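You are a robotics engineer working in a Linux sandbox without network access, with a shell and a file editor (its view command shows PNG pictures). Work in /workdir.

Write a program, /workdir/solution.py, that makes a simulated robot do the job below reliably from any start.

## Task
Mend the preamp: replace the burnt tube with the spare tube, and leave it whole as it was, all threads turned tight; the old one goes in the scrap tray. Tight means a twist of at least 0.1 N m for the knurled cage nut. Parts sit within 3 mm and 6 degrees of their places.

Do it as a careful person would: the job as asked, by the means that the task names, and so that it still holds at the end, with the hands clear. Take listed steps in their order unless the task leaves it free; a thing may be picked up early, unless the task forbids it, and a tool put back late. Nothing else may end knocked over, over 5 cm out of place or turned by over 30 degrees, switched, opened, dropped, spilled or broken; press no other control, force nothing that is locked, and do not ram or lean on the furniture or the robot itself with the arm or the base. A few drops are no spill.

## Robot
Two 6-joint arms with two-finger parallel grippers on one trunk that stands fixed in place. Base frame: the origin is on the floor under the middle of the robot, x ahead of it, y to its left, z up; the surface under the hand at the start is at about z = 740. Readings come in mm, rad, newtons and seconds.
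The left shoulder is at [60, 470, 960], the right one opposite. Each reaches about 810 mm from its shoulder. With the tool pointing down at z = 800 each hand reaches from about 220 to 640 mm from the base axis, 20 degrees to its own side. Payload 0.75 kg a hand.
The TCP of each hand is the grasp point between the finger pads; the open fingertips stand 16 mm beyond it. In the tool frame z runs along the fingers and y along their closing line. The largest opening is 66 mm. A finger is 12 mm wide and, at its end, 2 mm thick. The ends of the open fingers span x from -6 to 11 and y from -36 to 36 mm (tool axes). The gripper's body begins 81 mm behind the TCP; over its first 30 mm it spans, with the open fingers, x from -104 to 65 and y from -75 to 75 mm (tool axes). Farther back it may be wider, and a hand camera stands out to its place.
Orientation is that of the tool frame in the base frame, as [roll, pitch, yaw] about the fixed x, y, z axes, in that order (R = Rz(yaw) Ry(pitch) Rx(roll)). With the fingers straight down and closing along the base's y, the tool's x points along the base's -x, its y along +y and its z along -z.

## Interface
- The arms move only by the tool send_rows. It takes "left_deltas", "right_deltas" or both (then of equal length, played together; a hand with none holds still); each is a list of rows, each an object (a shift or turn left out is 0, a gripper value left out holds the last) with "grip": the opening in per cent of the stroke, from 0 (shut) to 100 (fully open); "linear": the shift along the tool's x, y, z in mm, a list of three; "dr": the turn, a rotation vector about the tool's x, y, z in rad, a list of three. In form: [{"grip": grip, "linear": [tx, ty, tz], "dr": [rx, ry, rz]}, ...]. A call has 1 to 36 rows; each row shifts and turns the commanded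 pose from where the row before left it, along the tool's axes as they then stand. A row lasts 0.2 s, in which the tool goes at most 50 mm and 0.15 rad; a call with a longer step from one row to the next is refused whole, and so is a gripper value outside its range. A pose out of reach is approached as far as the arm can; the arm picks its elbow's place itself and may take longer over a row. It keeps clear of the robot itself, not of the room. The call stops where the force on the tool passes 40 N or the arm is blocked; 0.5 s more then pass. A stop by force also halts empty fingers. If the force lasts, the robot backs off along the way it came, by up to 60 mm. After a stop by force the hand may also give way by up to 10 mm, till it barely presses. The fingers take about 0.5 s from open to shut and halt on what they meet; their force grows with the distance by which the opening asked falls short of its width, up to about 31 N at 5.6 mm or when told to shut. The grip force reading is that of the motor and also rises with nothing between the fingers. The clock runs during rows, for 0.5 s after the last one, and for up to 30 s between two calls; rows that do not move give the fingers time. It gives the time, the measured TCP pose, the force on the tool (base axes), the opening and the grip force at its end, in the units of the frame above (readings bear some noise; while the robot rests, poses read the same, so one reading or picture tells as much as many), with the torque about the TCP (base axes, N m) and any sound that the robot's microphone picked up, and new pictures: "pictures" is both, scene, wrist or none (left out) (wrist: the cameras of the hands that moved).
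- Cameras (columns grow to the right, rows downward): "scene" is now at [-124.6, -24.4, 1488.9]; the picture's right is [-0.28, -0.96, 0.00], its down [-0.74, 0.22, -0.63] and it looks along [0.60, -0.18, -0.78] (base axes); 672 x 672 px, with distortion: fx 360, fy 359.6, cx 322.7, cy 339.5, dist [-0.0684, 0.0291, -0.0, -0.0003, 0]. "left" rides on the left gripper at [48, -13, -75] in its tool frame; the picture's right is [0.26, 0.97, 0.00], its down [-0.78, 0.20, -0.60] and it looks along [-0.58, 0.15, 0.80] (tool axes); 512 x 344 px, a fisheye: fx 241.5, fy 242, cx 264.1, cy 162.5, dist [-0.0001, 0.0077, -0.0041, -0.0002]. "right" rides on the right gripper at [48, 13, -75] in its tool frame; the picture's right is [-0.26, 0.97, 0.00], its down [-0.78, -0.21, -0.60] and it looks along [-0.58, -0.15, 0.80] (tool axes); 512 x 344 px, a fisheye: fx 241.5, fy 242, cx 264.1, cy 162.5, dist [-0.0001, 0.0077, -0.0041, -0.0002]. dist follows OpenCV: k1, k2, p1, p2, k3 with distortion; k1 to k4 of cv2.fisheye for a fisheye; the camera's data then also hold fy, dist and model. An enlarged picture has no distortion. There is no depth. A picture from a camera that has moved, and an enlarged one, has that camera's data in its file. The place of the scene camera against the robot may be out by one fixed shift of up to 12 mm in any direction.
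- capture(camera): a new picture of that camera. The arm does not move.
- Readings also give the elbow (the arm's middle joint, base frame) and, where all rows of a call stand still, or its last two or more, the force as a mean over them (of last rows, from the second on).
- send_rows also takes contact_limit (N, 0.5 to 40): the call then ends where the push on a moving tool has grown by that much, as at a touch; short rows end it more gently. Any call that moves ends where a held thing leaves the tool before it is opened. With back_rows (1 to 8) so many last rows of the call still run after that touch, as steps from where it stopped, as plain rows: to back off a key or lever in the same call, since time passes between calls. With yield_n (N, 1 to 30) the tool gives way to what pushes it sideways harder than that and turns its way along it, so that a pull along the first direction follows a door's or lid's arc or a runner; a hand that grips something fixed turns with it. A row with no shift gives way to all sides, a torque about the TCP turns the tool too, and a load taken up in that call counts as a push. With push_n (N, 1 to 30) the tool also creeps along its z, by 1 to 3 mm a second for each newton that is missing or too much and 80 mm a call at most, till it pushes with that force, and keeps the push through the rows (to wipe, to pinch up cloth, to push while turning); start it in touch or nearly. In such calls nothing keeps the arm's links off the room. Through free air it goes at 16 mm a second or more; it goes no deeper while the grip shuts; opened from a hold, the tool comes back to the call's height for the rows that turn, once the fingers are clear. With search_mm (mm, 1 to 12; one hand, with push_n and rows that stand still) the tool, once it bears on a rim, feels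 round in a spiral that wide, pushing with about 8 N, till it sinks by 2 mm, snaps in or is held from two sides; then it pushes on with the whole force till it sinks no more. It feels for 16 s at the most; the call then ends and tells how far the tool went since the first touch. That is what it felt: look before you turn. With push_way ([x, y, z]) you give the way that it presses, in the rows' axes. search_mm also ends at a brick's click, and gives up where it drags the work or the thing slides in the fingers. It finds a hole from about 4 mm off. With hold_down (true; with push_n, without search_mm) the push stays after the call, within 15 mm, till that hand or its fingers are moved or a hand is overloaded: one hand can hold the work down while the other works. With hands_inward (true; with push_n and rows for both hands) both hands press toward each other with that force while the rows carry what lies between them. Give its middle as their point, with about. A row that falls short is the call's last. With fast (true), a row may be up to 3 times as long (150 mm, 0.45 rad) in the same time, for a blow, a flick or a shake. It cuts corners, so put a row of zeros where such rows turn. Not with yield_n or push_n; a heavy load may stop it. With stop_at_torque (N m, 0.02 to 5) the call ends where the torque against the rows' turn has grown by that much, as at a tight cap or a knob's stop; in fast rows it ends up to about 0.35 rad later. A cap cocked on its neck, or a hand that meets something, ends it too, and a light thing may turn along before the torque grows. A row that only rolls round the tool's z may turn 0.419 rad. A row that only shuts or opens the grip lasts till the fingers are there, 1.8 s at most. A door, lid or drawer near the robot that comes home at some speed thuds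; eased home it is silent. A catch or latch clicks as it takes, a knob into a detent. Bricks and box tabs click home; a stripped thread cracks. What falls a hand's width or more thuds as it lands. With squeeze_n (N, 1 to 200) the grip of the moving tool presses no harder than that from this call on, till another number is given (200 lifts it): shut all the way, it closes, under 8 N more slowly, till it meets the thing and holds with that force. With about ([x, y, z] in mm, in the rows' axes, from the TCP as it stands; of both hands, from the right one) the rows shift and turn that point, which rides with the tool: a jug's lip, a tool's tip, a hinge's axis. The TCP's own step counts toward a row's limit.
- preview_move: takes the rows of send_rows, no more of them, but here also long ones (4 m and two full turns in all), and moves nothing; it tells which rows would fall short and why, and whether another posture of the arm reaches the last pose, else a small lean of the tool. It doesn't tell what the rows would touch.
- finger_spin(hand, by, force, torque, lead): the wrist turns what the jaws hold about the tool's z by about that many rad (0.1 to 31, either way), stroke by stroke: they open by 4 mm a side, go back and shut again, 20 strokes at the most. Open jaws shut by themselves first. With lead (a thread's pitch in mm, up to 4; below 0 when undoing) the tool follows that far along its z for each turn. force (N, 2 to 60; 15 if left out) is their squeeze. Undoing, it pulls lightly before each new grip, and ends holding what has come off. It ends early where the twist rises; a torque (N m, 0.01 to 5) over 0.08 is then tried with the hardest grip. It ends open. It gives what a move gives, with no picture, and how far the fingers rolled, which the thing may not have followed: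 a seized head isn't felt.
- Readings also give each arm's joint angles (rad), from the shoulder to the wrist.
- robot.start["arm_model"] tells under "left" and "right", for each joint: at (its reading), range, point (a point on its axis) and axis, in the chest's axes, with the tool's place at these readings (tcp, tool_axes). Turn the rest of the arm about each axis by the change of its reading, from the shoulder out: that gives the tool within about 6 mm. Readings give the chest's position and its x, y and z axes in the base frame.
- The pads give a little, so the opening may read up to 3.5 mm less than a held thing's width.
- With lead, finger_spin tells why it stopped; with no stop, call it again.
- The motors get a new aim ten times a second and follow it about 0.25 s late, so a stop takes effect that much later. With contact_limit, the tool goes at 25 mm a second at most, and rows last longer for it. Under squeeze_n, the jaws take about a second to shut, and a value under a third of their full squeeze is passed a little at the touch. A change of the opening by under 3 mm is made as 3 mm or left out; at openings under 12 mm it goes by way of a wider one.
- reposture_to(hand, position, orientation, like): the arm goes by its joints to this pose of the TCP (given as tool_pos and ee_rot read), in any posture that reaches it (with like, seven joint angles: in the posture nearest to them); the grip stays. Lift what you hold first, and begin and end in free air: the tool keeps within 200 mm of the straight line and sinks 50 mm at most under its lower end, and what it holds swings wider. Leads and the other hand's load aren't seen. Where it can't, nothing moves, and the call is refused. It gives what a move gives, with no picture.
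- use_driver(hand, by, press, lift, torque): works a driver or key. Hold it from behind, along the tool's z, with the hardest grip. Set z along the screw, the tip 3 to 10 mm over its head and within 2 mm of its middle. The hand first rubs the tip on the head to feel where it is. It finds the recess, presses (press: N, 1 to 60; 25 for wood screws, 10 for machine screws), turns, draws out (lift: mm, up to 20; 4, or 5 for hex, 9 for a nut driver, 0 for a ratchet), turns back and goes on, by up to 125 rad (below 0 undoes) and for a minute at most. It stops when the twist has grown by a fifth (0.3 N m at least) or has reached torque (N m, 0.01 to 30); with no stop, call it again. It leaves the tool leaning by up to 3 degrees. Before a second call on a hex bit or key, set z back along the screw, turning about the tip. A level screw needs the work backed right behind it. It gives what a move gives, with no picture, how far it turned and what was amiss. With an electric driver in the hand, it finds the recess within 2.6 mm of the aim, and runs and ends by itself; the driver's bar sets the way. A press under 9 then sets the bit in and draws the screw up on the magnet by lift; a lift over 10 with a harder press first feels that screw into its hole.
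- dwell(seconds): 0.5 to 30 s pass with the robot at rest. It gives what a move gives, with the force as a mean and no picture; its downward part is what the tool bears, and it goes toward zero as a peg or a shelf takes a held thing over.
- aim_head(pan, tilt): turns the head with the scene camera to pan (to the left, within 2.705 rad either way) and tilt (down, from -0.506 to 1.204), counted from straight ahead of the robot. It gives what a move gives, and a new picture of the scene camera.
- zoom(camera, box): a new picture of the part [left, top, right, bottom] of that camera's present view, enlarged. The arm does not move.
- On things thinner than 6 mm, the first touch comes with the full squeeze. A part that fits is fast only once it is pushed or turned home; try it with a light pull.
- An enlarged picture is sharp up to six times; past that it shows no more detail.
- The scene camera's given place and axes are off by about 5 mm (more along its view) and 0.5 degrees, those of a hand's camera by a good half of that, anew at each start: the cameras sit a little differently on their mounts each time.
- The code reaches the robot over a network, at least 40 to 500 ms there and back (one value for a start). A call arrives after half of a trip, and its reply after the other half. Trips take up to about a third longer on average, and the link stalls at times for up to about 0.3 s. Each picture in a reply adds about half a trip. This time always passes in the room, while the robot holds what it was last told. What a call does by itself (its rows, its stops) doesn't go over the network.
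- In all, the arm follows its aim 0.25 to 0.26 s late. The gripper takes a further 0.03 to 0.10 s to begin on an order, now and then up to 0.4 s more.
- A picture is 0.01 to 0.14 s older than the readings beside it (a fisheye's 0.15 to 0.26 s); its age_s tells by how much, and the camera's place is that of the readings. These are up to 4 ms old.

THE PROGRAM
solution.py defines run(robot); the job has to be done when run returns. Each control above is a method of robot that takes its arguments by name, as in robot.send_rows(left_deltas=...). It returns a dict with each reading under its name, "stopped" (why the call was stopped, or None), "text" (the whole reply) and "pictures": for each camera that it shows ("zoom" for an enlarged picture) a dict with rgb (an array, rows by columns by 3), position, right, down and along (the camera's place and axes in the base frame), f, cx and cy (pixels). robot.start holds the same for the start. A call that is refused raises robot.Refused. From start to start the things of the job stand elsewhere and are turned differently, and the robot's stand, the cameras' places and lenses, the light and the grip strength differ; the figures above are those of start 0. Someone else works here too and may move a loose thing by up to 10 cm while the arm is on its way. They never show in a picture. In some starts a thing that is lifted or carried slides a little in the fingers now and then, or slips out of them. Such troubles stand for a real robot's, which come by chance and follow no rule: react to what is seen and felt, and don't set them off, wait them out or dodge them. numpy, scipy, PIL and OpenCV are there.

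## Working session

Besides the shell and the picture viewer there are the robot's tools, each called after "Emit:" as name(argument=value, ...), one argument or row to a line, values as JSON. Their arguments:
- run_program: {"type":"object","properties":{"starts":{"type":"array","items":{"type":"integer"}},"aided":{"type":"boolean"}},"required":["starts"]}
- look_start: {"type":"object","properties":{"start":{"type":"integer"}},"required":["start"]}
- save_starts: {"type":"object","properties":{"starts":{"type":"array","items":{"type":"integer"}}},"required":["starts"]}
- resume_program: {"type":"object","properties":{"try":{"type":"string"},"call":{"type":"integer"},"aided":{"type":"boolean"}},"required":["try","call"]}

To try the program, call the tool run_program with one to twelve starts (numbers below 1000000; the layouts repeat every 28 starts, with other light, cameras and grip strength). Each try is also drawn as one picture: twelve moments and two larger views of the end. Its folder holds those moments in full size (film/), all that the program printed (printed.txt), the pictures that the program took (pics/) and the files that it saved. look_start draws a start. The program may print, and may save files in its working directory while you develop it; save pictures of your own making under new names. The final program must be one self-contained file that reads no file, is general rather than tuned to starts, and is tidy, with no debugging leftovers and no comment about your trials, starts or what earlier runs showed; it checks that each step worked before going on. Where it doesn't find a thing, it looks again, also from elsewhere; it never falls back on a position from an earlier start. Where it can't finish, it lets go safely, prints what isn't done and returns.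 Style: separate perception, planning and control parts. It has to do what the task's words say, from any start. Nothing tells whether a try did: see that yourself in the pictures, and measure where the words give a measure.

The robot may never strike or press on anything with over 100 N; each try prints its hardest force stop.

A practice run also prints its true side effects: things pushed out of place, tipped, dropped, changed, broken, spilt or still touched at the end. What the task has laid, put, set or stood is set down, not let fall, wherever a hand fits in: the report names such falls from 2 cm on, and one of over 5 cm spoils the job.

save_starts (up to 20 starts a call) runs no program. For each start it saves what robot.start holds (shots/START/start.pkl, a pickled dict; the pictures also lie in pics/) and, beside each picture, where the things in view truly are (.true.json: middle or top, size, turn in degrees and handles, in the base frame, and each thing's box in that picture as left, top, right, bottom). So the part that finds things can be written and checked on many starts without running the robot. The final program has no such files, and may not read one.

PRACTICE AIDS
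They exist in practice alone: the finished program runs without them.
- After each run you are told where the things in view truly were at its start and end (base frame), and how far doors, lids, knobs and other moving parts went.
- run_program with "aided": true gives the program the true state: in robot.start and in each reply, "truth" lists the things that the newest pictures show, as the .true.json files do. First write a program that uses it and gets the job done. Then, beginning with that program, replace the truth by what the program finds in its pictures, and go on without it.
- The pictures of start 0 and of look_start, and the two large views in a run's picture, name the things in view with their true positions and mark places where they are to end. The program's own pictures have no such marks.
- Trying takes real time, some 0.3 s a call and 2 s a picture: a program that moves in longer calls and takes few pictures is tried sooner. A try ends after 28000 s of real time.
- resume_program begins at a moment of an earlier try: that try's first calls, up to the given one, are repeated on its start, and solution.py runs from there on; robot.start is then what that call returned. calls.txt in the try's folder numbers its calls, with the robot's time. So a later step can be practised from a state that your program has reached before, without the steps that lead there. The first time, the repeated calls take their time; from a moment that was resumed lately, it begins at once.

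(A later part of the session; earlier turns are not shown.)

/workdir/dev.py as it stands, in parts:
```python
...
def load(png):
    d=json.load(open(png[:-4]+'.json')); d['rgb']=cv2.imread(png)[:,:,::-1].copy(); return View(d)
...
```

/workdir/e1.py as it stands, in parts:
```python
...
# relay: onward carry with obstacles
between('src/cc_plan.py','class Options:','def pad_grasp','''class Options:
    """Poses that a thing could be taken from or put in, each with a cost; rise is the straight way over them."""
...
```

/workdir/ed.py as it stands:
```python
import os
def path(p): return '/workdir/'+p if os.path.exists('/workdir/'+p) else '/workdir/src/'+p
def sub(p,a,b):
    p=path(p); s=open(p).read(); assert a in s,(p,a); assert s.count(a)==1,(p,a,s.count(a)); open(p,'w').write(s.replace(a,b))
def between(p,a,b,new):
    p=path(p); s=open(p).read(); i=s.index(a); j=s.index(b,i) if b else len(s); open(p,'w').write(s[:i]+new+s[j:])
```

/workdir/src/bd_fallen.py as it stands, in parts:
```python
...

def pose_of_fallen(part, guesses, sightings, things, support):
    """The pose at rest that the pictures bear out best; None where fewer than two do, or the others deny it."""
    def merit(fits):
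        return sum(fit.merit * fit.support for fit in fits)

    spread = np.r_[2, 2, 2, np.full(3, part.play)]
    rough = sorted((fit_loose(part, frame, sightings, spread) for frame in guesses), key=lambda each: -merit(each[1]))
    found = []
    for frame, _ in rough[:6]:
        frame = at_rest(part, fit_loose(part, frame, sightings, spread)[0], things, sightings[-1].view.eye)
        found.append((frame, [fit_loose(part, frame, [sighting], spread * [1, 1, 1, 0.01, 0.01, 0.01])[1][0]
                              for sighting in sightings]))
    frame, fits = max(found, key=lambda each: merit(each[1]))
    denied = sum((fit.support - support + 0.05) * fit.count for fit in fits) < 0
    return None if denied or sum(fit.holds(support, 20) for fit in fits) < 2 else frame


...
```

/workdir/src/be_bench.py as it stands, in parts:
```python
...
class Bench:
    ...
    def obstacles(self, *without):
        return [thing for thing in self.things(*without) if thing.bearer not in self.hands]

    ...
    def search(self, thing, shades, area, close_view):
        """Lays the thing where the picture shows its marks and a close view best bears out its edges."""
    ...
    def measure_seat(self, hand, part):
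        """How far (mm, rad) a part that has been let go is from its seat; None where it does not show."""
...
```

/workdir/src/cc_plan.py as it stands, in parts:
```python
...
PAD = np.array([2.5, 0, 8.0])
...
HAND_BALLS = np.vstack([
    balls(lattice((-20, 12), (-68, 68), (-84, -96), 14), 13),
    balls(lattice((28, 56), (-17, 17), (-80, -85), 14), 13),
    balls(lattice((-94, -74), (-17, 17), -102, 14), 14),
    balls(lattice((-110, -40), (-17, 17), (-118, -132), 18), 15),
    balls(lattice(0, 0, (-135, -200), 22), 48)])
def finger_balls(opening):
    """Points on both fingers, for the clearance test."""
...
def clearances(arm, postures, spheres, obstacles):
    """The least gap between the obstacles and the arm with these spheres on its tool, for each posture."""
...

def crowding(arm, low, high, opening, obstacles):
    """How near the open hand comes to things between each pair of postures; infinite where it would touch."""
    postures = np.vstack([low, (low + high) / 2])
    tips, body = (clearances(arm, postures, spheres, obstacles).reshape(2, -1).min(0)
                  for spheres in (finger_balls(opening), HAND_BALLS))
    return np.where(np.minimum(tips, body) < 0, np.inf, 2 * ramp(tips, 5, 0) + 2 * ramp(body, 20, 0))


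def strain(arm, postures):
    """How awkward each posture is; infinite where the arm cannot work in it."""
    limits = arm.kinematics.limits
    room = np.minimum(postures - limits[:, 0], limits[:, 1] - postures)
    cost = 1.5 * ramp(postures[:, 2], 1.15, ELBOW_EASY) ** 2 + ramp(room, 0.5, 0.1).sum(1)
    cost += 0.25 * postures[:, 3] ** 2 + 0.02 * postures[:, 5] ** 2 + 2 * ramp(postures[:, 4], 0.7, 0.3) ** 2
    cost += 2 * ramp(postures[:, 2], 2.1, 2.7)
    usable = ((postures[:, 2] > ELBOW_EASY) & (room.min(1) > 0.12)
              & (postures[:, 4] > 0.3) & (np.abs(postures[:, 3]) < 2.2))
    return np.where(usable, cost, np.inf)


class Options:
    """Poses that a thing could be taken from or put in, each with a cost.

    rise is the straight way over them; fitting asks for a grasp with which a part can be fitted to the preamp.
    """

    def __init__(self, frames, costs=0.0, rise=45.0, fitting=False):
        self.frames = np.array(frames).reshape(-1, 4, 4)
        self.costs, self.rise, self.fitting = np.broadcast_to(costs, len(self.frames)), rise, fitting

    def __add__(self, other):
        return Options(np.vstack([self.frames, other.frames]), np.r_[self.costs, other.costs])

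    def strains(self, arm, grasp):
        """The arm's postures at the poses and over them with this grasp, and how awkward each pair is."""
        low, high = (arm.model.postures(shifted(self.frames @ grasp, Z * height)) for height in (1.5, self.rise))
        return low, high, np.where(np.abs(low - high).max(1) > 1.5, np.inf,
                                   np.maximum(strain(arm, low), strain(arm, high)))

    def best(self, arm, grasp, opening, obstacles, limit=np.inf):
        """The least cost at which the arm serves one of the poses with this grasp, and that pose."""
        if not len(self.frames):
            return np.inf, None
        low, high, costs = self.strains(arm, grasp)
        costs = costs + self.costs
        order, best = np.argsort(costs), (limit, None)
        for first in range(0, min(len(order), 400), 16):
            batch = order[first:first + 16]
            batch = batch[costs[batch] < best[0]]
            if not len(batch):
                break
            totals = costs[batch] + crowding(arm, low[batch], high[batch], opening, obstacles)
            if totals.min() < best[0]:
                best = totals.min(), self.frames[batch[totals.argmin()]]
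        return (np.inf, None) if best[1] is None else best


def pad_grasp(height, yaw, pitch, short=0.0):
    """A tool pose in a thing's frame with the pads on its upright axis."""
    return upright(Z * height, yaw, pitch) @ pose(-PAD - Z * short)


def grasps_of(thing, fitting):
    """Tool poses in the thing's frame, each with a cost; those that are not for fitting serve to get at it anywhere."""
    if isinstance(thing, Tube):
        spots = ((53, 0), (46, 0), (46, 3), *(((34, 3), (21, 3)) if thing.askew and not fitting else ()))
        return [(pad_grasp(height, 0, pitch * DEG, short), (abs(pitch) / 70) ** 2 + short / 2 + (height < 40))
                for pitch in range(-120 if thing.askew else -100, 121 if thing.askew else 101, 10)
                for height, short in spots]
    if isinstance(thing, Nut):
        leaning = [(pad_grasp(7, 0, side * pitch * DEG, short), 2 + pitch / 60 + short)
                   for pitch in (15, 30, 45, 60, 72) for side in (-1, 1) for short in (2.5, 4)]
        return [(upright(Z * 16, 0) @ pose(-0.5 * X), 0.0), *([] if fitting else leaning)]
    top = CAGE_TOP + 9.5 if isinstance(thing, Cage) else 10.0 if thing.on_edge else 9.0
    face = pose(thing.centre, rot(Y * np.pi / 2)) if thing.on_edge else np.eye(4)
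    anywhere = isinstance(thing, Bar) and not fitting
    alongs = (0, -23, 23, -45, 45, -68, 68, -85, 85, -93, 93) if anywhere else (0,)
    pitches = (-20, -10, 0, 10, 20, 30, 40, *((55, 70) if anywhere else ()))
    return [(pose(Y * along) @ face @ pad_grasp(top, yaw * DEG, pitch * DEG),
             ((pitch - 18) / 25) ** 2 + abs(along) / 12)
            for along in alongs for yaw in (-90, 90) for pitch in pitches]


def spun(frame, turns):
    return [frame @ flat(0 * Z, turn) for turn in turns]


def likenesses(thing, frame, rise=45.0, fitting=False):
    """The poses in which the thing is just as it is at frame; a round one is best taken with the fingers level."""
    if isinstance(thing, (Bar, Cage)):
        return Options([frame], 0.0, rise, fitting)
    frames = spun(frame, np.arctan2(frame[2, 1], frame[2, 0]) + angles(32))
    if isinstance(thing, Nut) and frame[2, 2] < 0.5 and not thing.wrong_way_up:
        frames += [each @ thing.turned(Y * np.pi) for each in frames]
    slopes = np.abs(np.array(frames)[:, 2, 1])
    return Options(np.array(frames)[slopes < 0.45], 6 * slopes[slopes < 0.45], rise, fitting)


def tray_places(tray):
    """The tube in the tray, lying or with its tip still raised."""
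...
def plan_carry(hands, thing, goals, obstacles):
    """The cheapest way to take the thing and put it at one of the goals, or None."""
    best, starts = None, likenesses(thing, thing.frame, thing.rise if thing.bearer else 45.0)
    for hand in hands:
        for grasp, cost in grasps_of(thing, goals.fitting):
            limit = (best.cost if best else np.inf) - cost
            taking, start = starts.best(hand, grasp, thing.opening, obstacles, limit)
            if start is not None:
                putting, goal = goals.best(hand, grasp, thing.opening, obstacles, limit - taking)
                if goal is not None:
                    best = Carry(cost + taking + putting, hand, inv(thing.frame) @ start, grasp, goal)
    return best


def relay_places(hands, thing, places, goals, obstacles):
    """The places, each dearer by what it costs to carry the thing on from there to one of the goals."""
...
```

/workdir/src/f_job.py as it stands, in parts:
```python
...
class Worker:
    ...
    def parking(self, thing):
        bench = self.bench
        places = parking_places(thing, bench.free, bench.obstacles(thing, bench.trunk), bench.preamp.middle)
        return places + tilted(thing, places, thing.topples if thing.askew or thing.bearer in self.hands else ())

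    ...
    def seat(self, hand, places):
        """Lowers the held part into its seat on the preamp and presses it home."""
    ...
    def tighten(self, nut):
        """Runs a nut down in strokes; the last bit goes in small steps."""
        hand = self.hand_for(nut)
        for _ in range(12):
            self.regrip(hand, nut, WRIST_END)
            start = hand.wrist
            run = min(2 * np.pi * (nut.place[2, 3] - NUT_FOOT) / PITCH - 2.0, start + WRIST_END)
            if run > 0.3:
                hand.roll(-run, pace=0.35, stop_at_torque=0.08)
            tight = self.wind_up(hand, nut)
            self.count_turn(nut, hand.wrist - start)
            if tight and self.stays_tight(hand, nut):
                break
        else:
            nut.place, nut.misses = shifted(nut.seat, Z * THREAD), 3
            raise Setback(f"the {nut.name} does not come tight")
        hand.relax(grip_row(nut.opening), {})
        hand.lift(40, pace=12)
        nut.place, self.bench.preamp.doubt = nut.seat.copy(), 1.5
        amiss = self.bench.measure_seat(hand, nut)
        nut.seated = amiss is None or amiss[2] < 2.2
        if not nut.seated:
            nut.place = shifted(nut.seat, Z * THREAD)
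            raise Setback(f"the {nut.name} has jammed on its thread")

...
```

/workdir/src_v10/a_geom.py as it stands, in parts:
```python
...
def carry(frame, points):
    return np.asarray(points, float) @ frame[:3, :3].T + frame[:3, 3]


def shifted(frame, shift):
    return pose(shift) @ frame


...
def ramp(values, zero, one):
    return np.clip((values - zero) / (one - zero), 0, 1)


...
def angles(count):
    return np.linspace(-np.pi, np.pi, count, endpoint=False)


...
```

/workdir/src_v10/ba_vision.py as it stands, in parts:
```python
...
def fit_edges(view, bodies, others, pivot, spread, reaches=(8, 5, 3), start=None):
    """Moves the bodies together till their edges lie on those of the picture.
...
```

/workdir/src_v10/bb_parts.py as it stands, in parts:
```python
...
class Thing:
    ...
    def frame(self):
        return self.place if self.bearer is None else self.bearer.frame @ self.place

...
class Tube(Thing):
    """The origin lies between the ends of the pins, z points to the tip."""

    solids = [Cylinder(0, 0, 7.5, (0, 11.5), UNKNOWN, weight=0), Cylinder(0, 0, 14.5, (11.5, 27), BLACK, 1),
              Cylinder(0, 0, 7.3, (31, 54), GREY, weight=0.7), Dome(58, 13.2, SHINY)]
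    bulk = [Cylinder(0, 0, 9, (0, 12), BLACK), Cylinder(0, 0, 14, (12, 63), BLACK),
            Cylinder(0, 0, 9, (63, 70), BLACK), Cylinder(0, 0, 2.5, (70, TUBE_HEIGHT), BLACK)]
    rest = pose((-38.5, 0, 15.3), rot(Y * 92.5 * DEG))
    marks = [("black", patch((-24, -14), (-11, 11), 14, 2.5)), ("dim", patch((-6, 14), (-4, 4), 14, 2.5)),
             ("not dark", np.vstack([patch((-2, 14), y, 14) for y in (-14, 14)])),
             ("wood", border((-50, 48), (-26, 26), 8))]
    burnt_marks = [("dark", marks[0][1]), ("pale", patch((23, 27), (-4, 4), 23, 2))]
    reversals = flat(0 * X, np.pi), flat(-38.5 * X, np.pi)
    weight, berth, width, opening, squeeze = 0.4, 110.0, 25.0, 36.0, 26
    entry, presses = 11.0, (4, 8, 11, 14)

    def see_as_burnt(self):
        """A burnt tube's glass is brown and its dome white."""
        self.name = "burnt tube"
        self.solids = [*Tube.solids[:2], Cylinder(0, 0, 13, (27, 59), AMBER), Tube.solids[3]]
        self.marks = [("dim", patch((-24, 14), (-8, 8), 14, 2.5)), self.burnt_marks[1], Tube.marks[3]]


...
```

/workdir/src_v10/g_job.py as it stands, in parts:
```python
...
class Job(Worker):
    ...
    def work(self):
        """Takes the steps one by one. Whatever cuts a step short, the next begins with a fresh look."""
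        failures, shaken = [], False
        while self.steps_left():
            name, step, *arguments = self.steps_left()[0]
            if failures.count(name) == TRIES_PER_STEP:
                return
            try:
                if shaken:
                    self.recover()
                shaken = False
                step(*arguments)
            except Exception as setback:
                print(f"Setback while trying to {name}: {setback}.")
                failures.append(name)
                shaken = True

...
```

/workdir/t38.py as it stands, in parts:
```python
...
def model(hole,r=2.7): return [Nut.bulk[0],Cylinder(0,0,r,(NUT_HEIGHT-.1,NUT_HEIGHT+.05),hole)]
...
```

```bash
cd /workdir && grep -l "jammed" runs/*/log.txt runs/*/printed.txt; python - <<'E'
import glob,re,numpy as np
R=[]
for f in sorted(glob.glob('runs/0[3-9]*/log.txt')):
    for l in open(f):
        m=re.search(r'#(\d+) t\d+ measure_seat \[(.*?)\] \[.*?\] \[(\w+) nut: est-true.*true \[(.*?)\]',l)
        if m: R.append((f.split('/')[1],int(m.group(1)),np.array(m.group(2).split(),float),eval(m.group(4))[2]))
        elif 'measure_seat None' in l and 'nut' in l: print('none',f)
z=np.array([r[2][2] for r in R]); t=np.array([r[3] for r in R])
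print(len(R),'true z',np.unique(t,return_counts=True)); print(np.percentile(z[t<882],[0,1,5,25,50,75,95,99,100]))
for r in R:
    if r[2][2]>1.4 or r[3]>881: print(r)
E
grep -n "THREAD" src/*.py | cut -c1-160
```

```text
runs/055_start343/log.txt
runs/055_start343/printed.txt
157 true z (array([881.]), array([157]))
[-1.7  -1.6  -1.3  -0.7  -0.2   0.3   1.24  1.7   2.5 ]
('035_start11', 581, array([-0.2, -0.5,  1.6]), 881.0)
('047_start116', 624, array([ 1.2, -0.8,  1.5]), 881.0)
('047_start143', 593, array([-0.9, -0.2,  1.7]), 881.0)
('051_start24', 678, array([ 0.5, -0.1,  1.7]), 881.0)
('055_start343', 815, array([ 0.4, -0.8,  2.5]), 881.0)
src/bb_parts.py:13:POST_Y, SOCKET_YS, PITCH, THREAD = 88.0, (-47.0, 0.0, 47.0), 1.0, 6.0
src/be_bench.py:129:            part.place = shifted(part.seat, Z * THREAD)
src/f_job.py:413:        nut.place[2, 3] = np.clip(nut.place[2, 3] + PITCH * angle / (2 * np.pi), NUT_FOOT, NUT_FOOT + THREAD)
src/f_job.py:424:            if nut.place[2, 3] > NUT_FOOT + THREAD - 0.2 and self.comes_free(hand, (3, 4, 5.5)):
src/f_job.py:454:            hand.glide(tool(NUT_FOOT + THREAD - 2), pace=2, rest=1)
src/f_job.py:457:            if hand.miss(tool(NUT_FOOT + THREAD))[2] < 5.5:
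src/f_job.py:463:                hand.held, nut.bearer, nut.place = None, self.bench.preamp, shifted(nut.seat, Z * (THREAD - 0.9))
src/f_job.py:497:            nut.place, nut.misses = shifted(nut.seat, Z * THREAD), 3
src/f_job.py:505:            nut.place = shifted(nut.seat, Z * THREAD)
src/g_job.py:82:        if nut.bearer is self.bench.preamp and nut.place[2, 3] > NUT_FOOT + THREAD - 0.2:
```

```bash
cd /workdir && cat runs/04[6-9]*/printed.txt runs/05[0-4]*/printed.txt runs/04[6-9]*/log.txt runs/05[1-3]*/log.txt 2>/dev/null | grep "^Setback" | grep -v "on purpose" | sed 's/left\|right/X/g; s/Setback while trying to //; s/\[.*//' | sort | uniq -c | sort -rn | head -40; cat > t64.py <<'E'
from dev import *
import re
R=[]
for f in sorted(glob.glob('runs/04[6-9]*/log.txt')+glob.glob('runs/05*/log.txt')):
    for l in open(f):
        m=re.search(r'#(\d+) t\d+ measure_seat \[(.*?)\] \[.*?\] \[(\w+) nut: est-true',l)
        if m:
            v,bodies,others,pivot,spread=pickle.load(open(f[:-7]+f'fit{int(m.group(1)):03}.pkl','rb'))
            v.tones=cv2.GaussianBlur(np.sqrt(v.rgb.astype(np.float32)/255),(0,0),0.7)
            R.append([fit_edges(v,bodies,others,pivot,s,(14,10,6,4,3)).twist[2] for s in ((1.5,1.5,4,.03,.03,.02),(.5,.5,4,.02,.02,.02),(.2,.2,4,.01,.01,.01))])
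R=np.array(R); print(len(R)); print(np.percentile(R,[0,5,50,95,100],axis=0).T, R.std(0))
E
python t64.py
```

```text
     26 screw the X nut tight: the thread of the X nut does not take.
     12 find where the burnt tube fell: the burnt tube was not found.
     11 take the clamp bar off: no hand can carry the clamp bar.
     11 lay the burnt tube in the scrap tray: the burnt tube is not where it was.
     11 fit the spare tube: the spare tube was not found.
      9 screw the X nut tight: the X nut has slipped out of the fingers.
      7 fit the spare tube: the preamp is not where it was.
      6 screw the X nut tight: the X nut is not where it was.
      5 take the cage off: the cage has slipped out of the fingers.
      5 lay the burnt tube in the scrap tray: there is no place for the burnt tube.
      5 fit the clamp bar: the clamp bar is not where it was.
      4 fit the cage: the cage has slipped out of the fingers.
      3 fit the spare tube: the spare tube has slipped out of the fingers.
      2 take the clamp bar off: the clamp bar has slipped out of the fingers.
      2 take the X nut off: the X nut has slipped out of the fingers.
      2 screw the X nut tight: the fingers do not get round the X nut.
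      2 fit the spare tube: the spare tube does not go home.
      1 take the X nut off: the X nut is not between the fingers.
      1 screw the X nut tight: the preamp is not where it was.
      1 screw the X nut tight: the X nut is not between the fingers.
      1 screw the X nut tight: the X hand cannot reach 
      1 lay the burnt tube in the scrap tray: the burnt tube is not between the fingers.
      1 lay the burnt tube in the scrap tray: the burnt tube has slipped out of the fingers.
      1 fit the spare tube: the spare tube is not where it was.
      1 fit the spare tube: the fingers do not get round the spare tube.
      1 fit the cage: the cage is not where it was.
      1 find the things on the bench: the spare tube was not found.
125
[[-1.61 -1.2  -0.19  1.33  2.49]
 [-1.77 -1.16  0.11  1.43  2.22]
 [-1.88 -1.32  0.21  1.52  2.39]] [0.75 0.83 1.  ]
```

```bash
cd /workdir && python - <<'E'
from ed import *
sub('src/f_job.py','''        nut.place, self.bench.preamp.doubt = nut.seat.copy(), 1.5
        amiss = self.bench.measure_seat(hand, nut)
        nut.seated = amiss is None or amiss[2] < 2.2
''','''        run_down = nut.place[2, 3] < NUT_FOOT + 2
        nut.place, self.bench.preamp.doubt = nut.seat.copy(), 1.5
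        amiss = self.bench.measure_seat(hand, nut)
        nut.seated = amiss is None or amiss[2] < (4.5 if run_down else 2.8)
''')
E
grep -h "clasp.* nut" -A0 runs/055*/log.txt | head -0
cat > t65.py <<'E'
from dev import *
import re
cases=[]
for s in (336,356,348,349,350):
    d=f'runs/055_start{s}'; cks=sorted(int(c.split('ck_')[1][:-4]) for c in glob.glob(d+'/ck_*.pkl'))
    for c in cks:
        n,w,off=pickle.load(open(f'{d}/ck_{c:03}.pkl','rb'))
        if w.burnt is not None and w.burnt.askew and abs(w.burnt.frame[2,2])<.4: cases.append((s,c,w)); break
if __name__=='__main__':
  for s,c,w in cases:
    b=w.bench; part=w.burnt; obs=b.obstacles(part)
    print(s,c,carry(inv(b.preamp.frame),[carry(part.frame,0*Z),carry(part.frame,77*Z)]).round().tolist())
    fr=np.array(spun(part.frame,np.arctan2(part.frame[2,1],part.frame[2,0])+angles(32))); sl=np.abs(fr[:,2,1]); fr=fr[sl<.75]; sl=sl[sl<.75]
    starts=Options(fr,0,45.); R=[]
    for hand in w.hands:
      for h,width in ((6,18),(20,29),(34,26.5),(46,26.5),(56,26.5),(62,26)):
        for pitch in range(-140,141,10):
          for short in (3,5):
            low,high,cst=starts.strains(hand,pad_grasp(h,0,pitch*DEG,short)); ok=np.flatnonzero(np.isfinite(cst))
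            if not len(ok): continue
            P=np.vstack([low[ok],(low[ok]+high[ok])/2])
            t=clearances(hand,P,finger_balls(width+6),obs).reshape(2,-1).min(0); bd=clearances(hand,P,HAND_BALLS,obs).reshape(2,-1).min(0)
            for i,k in enumerate(ok): R.append((round(min(t[i],bd[i]),1),hand.side[0],h,pitch,short,round(float(np.degrees(np.arcsin(sl[k])))),round(t[i],1),round(bd[i],1)))
    R.sort(reverse=True); seen=set()
    for r in R:
        if r[2] not in seen and r[0]>-4: seen.add(r[2]); print('   ',*r)
E
python t65.py; grep -h "Setback\|clasp.*burnt\|locate_askew\|plan_carry burnt" runs/055_start350/log.txt | sed 's/  */ /g' | cut -c1-170 | head -16
```

```text
336 349 [[41.0, -8.0, 66.0], [47.0, 69.0, 64.0]]
    3.1 l 6 90 5 45 3.2 3.1
    -1.0 r 20 100 5 45 -1.0 6.9
356 302 [[41.0, -13.0, 66.0], [42.0, 63.0, 63.0]]
    1.6 l 6 90 3 0 1.6 22.4
    0.1 r 20 100 5 34 0.1 2.9
    -3.1 r 34 -100 5 45 -2.4 -3.1
348 451 [[29.0, 28.0, 65.0], [72.0, -36.0, 63.0]]
    0.6 l 6 -90 5 11 0.6 11.7
    0.4 l 20 -110 5 22 0.4 3.6
    -0.2 l 62 -100 5 0 -0.2 17.2
    -1.4 l 56 -90 5 0 -1.4 14.2
    -2.5 l 34 -120 5 45 -2.5 -1.7
349 367 [[28.0, 23.0, 65.0], [73.0, -40.0, 63.0]]
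    0.8 l 6 -90 3 11 0.8 8.7
    -0.1 l 20 120 5 11 -0.1 0.6
    -1.7 l 62 -110 5 0 -1.7 4.5
    -2.8 l 56 100 3 0 -2.8 11.0
    -3.2 l 34 120 5 11 -3.2 -1.7
350 385 [[43.0, 15.0, 64.0], [56.0, -61.0, 62.0]]
    0.9 l 6 90 5 22 0.9 2.1
    -1.2 l 34 -100 5 0 -1.2 14.2
    -2.3 l 20 -100 5 34 -2.3 -1.6
    -3.4 l 46 110 5 0 -3.4 -3.3
 #290 t438 plan_carry burnt tube l 3.3: [455. 109. 850.] lean 40 az 180 camup e1.7 r-0.9 -> [ 415. -130. 775.] lean 38 az 103 camdn e0.9 r0.4
 #299 t454 clasp open 25.0 sq 26.3 [burnt tube: est-true [-0.9 0.4 0.5] tilt 0.0/0 yaw -0.2/-90.0 true [457.0, 110.0, 830.0]]
Setback while trying to lay the burnt tube in the scrap tray: the burnt tube has been dropped on purpose.
 #323 t486 plan_carry burnt tube l 3.4: [448. 109. 848.] lean 49 az -177 camup e1.8 r-1.2 -> [ 415. -130. 775.] lean 38 az 103 camdn e0.9 r0.4
 #328 t498 locate_askew True [burnt tube: est-true [-53. 24.3 20. ] tilt 10.2/93 yaw -146.6/-168.0 true [505.0, 88.0, 804.0]]
 #332 t501 locate_askew True [burnt tube: est-true [-54.2 24.8 11.7] tilt 9.7/93 yaw -146.6/-168.0 true [505.0, 88.0, 804.0]]
Setback while trying to lay the burnt tube in the scrap tray: the burnt tube is not between the fingers.
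 #353 t530 plan_carry burnt tube l 4.0: [459. 111. 851.] lean 35 az 85 camup e1.6 r0.8 -> [ 415. -130. 775.] lean 38 az 103 camdn e0.9 r0.4
 #359 t549 locate_askew True [burnt tube: est-true [-45.8 25. 21.4] tilt 10.8/93 yaw -148.5/-168.0 true [505.0, 88.0, 804.0]]
 #363 t552 locate_askew True [burnt tube: est-true [-44.8 26. 14.4] tilt 10.7/93 yaw -148.5/-168.0 true [505.0, 88.0, 804.0]]
Setback while trying to lay the burnt tube in the scrap tray: the burnt tube is not between the fingers.
Setback while trying to lay the burnt tube in the scrap tray: no hand can carry the burnt tube.
Setback while trying to lay the burnt tube in the scrap tray: no hand can carry the burnt tube.
Setback while trying to lay the burnt tube in the scrap tray: no hand can carry the burnt tube.
Setback while trying to lay the burnt tube in the scrap tray: no hand can carry the burnt tube.
Setback while trying to lay the burnt tube in the scrap tray: no hand can carry the burnt tube.
```

```bash
cd /workdir && grep -h "pose_of_fallen\|find_fallen.*askew" runs/055_start{350,336,348,349,356,338,340,343,347,352,354,360}/log.txt | sed 's/  */ /g; s/askew//; s/edge False//' | paste - - | grep tube | sed 's/pose_of_fallen//; s/find_fallen burnt tube//; s/burnt tube: //' | cut -c1-190; ls runs/055_start350/ck_* | head -20 | xargs -n1 basename | tr '\n' ' '
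```

```text
 #321  ['0.64/54', '0.72/49', '0.26/83']	 #321 t486  True  True  [-4. -0. 91.] [est-true [-52.6 22.6 26.6] tilt 9.1/93 yaw -146.6/-168.0 true [505.0, 88.0, 804.0]]
 #351  ['0.60/59', '0.68/49', '0.31/91']	 #351 t530  True  True  [-2. -5. 92.] [est-true [-50.2 18. 27.9] tilt 9.6/93 yaw -148.6/-168.0 true [505.0, 88.0, 804.0]]
 #380  None	 #380 t577  False  False  
 #384  ['0.86/90', '0.00/0', '0.89/72', '0.70/57']	 #384 t584  True  True  [ 49. -23. 63.] [est-true [ 2. 0.1 -1. ] tilt 91.7/93 yaw -80.9/-168.0 true [506.0, 87.0, 804.0]]
 #348  ['0.00/0', '0.88/70', '0.88/56']	 #348 t621  True  True  [44. 31. 65.] [est-true [-0.3 0.1 0.7] tilt 91.3/93 yaw 86.1/-6.0 true [400.0, -9.0, 804.0]]
 #446  None	 #446 t774  False  False  
 #450  ['0.90/50', '0.00/0', '0.77/71', '0.73/60']	 #450 t782  True  True  [51. -4. 64.] [est-true [ 0.9 -0. -0. ] tilt 92.0/93 yaw -56.1/-142.0 true [506.0, 156.0, 804.0]]
 #366  ['0.00/0', '0.86/74', '0.76/65']	 #366 t645  True  True  [50. -9. 64.] [est-true [ 1.2 -0.4 -0.1] tilt 92.0/93 yaw -54.9/-142.0 true [506.0, 102.0, 804.0]]
 #301  ['0.00/0', '0.83/72', '0.82/52']	 #301 t487  True  True  [42. 25. 64.] [est-true [ 0.8 -0.1 0.4] tilt 92.1/93 yaw 88.9/-4.0 true [447.0, 85.0, 804.0]]
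 #337  ['0.81/97', '0.80/82', '0.77/86']	 #337 t509  True  True  [-0. -1. 92.] [est-true [-0.4 0.1 1.4] tilt 0.4/0 yaw -37.1/-103.0 true [457.0, 60.0, 831.0]]
 #352  ['0.74/49', '0.92/66', '0.77/92']	 #352 t620  True  True  [-1. -0. 94.] [est-true [-2.3 -0.8 3.2] tilt 0.1/0 yaw 77.9/-97.0 true [407.0, 60.0, 831.0]]
 #331  ['0.87/59', '0.89/72', '0.78/44']	 #331 t504  True  True  [37. 28. 65.] [est-true [ 0.5 -0.7 0.7] tilt 94.4/93 yaw 87.5/-3.0 true [443.0, 39.0, 804.0]]
 #341  ['0.98/11', '0.86/80', '0.77/92']	 #341 t586  True  True  [-0. 0. 92.] [est-true [-0. -0.4 1. ] tilt 0.9/0 yaw 111.2/-100.0 true [357.0, 11.0, 831.0]]
 #349  ['0.00/3', '0.79/98', '0.62/86']	 #349 t546  True  True  [11. -1. 94.] [est-true [-0.3 -0.1 0. ] tilt 15.6/18 yaw -72.0/-80.0 true [467.0, 110.0, 834.0]]
 #354  ['0.79/89', '0.80/79', '0.79/89']	 #354 t645  True  True  [-1. -1. 93.] [est-true [-0.9 0.5 1.9] tilt 0.4/0 yaw -0.9/-91.0 true [407.0, 10.0, 831.0]]
 #352  ['0.86/40', '0.73/92', '0.61/81']	 #352 t519  True  True  [ 5. 13. 93.] [est-true [-0.4 0.2 -0. ] tilt 24.4/25 yaw 42.7/-94.0 true [412.0, -27.0, 833.0]]
ck_002.pkl ck_040.pkl ck_147.pkl ck_240.pkl ck_263.pkl ck_286.pkl ck_306.pkl ck_322.pkl ck_336.pkl ck_352.pkl ck_365.pkl ck_385.pkl ck_386.pkl ck_391.pkl ck_392.pkl ck_396.pkl ck_397.pkl ck_401.pkl ck_402.pkl ck_406.pkl 
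```

```bash
cd /workdir && python - <<'E'
from ed import *
sub('src/bd_fallen.py','''    denied = sum((fit.support - support + 0.05) * fit.count for fit in fits) < 0
''','''    denied = (sum((fit.support - support + 0.05) * fit.count for fit in fits) < 0
              or isinstance(part, Tube) and any(fit.count > 40 and fit.support < 0.38 for fit in fits))
''')
between('src/cc_plan.py','def crowding(','def strain(','''def crowding(arm, low, high, opening, obstacles, graze=0.0):
    """How near the open hand comes to things between each pair of postures; infinite where it would touch.

    The fingers, which are taken to be a little larger than they are, may overlap things by graze mm.
    """
    postures = np.vstack([low, (low + high) / 2])
    tips, body = (clearances(arm, postures, spheres, obstacles).reshape(2, -1).min(0)
                  for spheres in (finger_balls(opening), HAND_BALLS))
    return np.where(np.minimum(tips + graze, body) < 0, np.inf,
                    2 * ramp(tips, 5, 0) + 12 * ramp(tips, 0, -3) + 2 * ramp(body, 20, 0))


''')
sub('src/cc_plan.py','''    rise is the straight way over them; fitting asks for a grasp with which a part can be fitted to the preamp.
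    """

    def __init__(self, frames, costs=0.0, rise=45.0, fitting=False):
        self.frames = np.array(frames).reshape(-1, 4, 4)
        self.costs, self.rise, self.fitting = np.broadcast_to(costs, len(self.frames)), rise, fitting
''','''    rise is the straight way over them; fitting asks for a grasp with which a part can be fitted to the preamp.
    """

    def __init__(self, frames, costs=0.0, rise=45.0, fitting=False):
        self.frames = np.array(frames).reshape(-1, 4, 4)
        self.costs, self.rise, self.fitting = np.broadcast_to(costs, len(self.frames)), rise, fitting
''')
sub('src/cc_plan.py','''    def best(self, arm, grasp, opening, obstacles, limit=np.inf):''','''    def best(self, arm, grasp, opening, obstacles, limit=np.inf, graze=0.0):''')
sub('src/cc_plan.py','''crowding(arm, low[batch], high[batch], opening, obstacles)
            if totals''','''crowding(arm, low[batch], high[batch], opening, obstacles, graze)
            if totals''')
sub('src/cc_plan.py','''starts.best(hand, grasp, thing.opening, obstacles, limit)''','''starts.best(hand, grasp, thing.opening, obstacles, limit, 3.0 * thing.askew)''')
between('src/cc_plan.py','''        spots = ((53, 0)''','''    if isinstance(thing, Nut):
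        leaning''','''        spots, steepest = [(53, 0), (46, 0), (46, 3)], 100
        if thing.askew and not fitting:
            spots, steepest = spots + list(itertools.product((20, 34, 46, 58), (3, 5))), 120
        return [(pad_grasp(height, 0, pitch * DEG, short), (abs(pitch) / 70) ** 2 + short / 2 + (height < 40))
                for pitch in range(-steepest, steepest + 1, 10) for height, short in spots]
''')
sub('src/cc_plan.py','''    return Options(np.array(frames)[slopes < 0.45], 6 * slopes[slopes < 0.45], rise, fitting)
''','''    usable = slopes < (0.75 if isinstance(thing, Tube) and thing.askew else 0.45)
    return Options(np.array(frames)[usable], 6 * slopes[usable], rise, fitting)
''')
sub('src/bb_parts.py','''    weight, berth, width, opening, squeeze = 0.4, 110.0, 25.0, 36.0, 26
    entry, presses = 11.0, (4, 8, 11, 14)
''','''    weight, berth, width, squeeze = 0.4, 110.0, 25.0, 26
    entry, presses = 11.0, (4, 8, 11, 14)

    @property
    def opening(self):
        return 34.0 if self.askew and self.frame[2, 2] < 0.5 else 36.0
''')
E
cat > t66.py <<'E'
from t65 import *
import time
def show(c,th,b):
    if c is None: return 'NONE'
    def d(f):
        t=f@c.grasp; q=c.hand.model.postures(t[None])[0]
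        return f"{t[:3,3].round()} lean {np.degrees(np.arccos(min(1,-t[2,2]))):.0f} cam{'up' if t[2,0]>0 else 'dn'} e{q[2]:.1f} r{q[3]:.1f}"
    t=th.frame@c.turn@c.grasp; q=c.hand.model.postures(shifted(t,1.5*Z)[None])
    return f"{c.hand.side[0]} {c.cost:.1f} h {carry(c.grasp,PAD).round()} gap {clearances(c.hand,q,finger_balls(th.opening),b.obstacles(th))[0]:.1f} roll {np.degrees(np.arcsin(t[2,1])):.0f}: {d(th.frame@c.turn)} -> {d(c.goal)}"
for s,c,w in cases:
    b=w.bench; part=w.burnt; goals=tray_places(b.tray); obs=b.obstacles(part); t0=time.time()
    p=plan_carry(w.hands,part,goals,obs); print(s,show(p,part,b),f'{time.time()-t0:.1f}')
    if p is None:
        places=relay_places(w.hands,part,w.parking(part),goals,obs)
        print('   relay',show(plan_carry(w.hands,part,places,obs),part,b),f'{time.time()-t0:.1f}')
E
python t66.py; python t63.py | sed -n 1,4p
```

```text
336 r 18.0 h [ 5.  0. 19.] gap -0.6 roll 45: [391. -28. 814.] lean 46 camup e1.6 r-1.2 -> [ 463. -275.  771.] lean 12 camup e1.8 r0.3 3.4
356 r 14.8 h [ 3.  0. 19.] gap -0.1 roll 34: [438.  58. 814.] lean 34 camup e0.9 r-0.5 -> [ 368. -172.  769.] lean 12 camup e1.9 r0.3 3.4
348 l 14.7 h [-3.  0. 19.] gap 0.2 roll 22: [491. 174. 815.] lean 28 camdn e1.7 r-0.6 -> [450. -43. 770.] lean 22 camdn e0.8 r0.1 1.3
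349 l 16.8 h [ 4.  0. 18.] gap 0.2 roll -11: [487. 125. 815.] lean 30 camup e1.6 r-0.2 -> [ 391. -115.  768.] lean 42 camup e1.1 r-0.6 1.3
350 l 20.3 h [-5.  0. 32.] gap -1.8 roll 0: [513.  92. 816.] lean 18 camdn e1.2 r0.3 -> [ 415. -133.  777.] lean 42 camdn e0.9 r0.6 1.5
clamp bar l 18.6 grasp [16. 99.  5.]: [503. 207. 817.] lean 41 camup e1.1 r0.7 -> [330. 591. 765.] lean 47 camup e1.7 r0.2 0.5239663124084473
True [ 1.23 -0.48  0.11] True
NONE
burnt tube l 20.8 grasp [-13.   0.  56.]: [559. 121. 817.] lean 17 camdn e0.9 r0.2 -> [380. -31. 766.] lean 18 camdn e1.1 r0.2
```

```bash
cd /workdir && cat build.sh && wc -l src/*.py solution*.py && cat solution.py | head -60
```

```text
#!/bin/bash
cd /workdir; python - <<'PY'
import glob, ast
text = "\n\n\n".join(open(p).read().strip("\n") for p in sorted(glob.glob("src/*.py"))) + "\n"
ast.parse(text); open("final.py", "w").write(text)
PY
wc final.py
   123 src/a_geom.py
   389 src/ba_vision.py
   254 src/bb_parts.py
   173 src/bc_find.py
   148 src/bd_fallen.py
   269 src/be_bench.py
   161 src/c_kin.py
   305 src/cc_plan.py
   368 src/d_hand.py
   525 src/f_job.py
   140 src/g_job.py
     5 solution.py
     3 solution_dev.py
  2787 solution_ok1.py
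  2806 solution_ok2.py
  8456 total
import sys; sys.path.insert(0,'/workdir')
from devrun import go
from inject2 import injecting
def run(robot):
    injecting(robot); go(robot)
```

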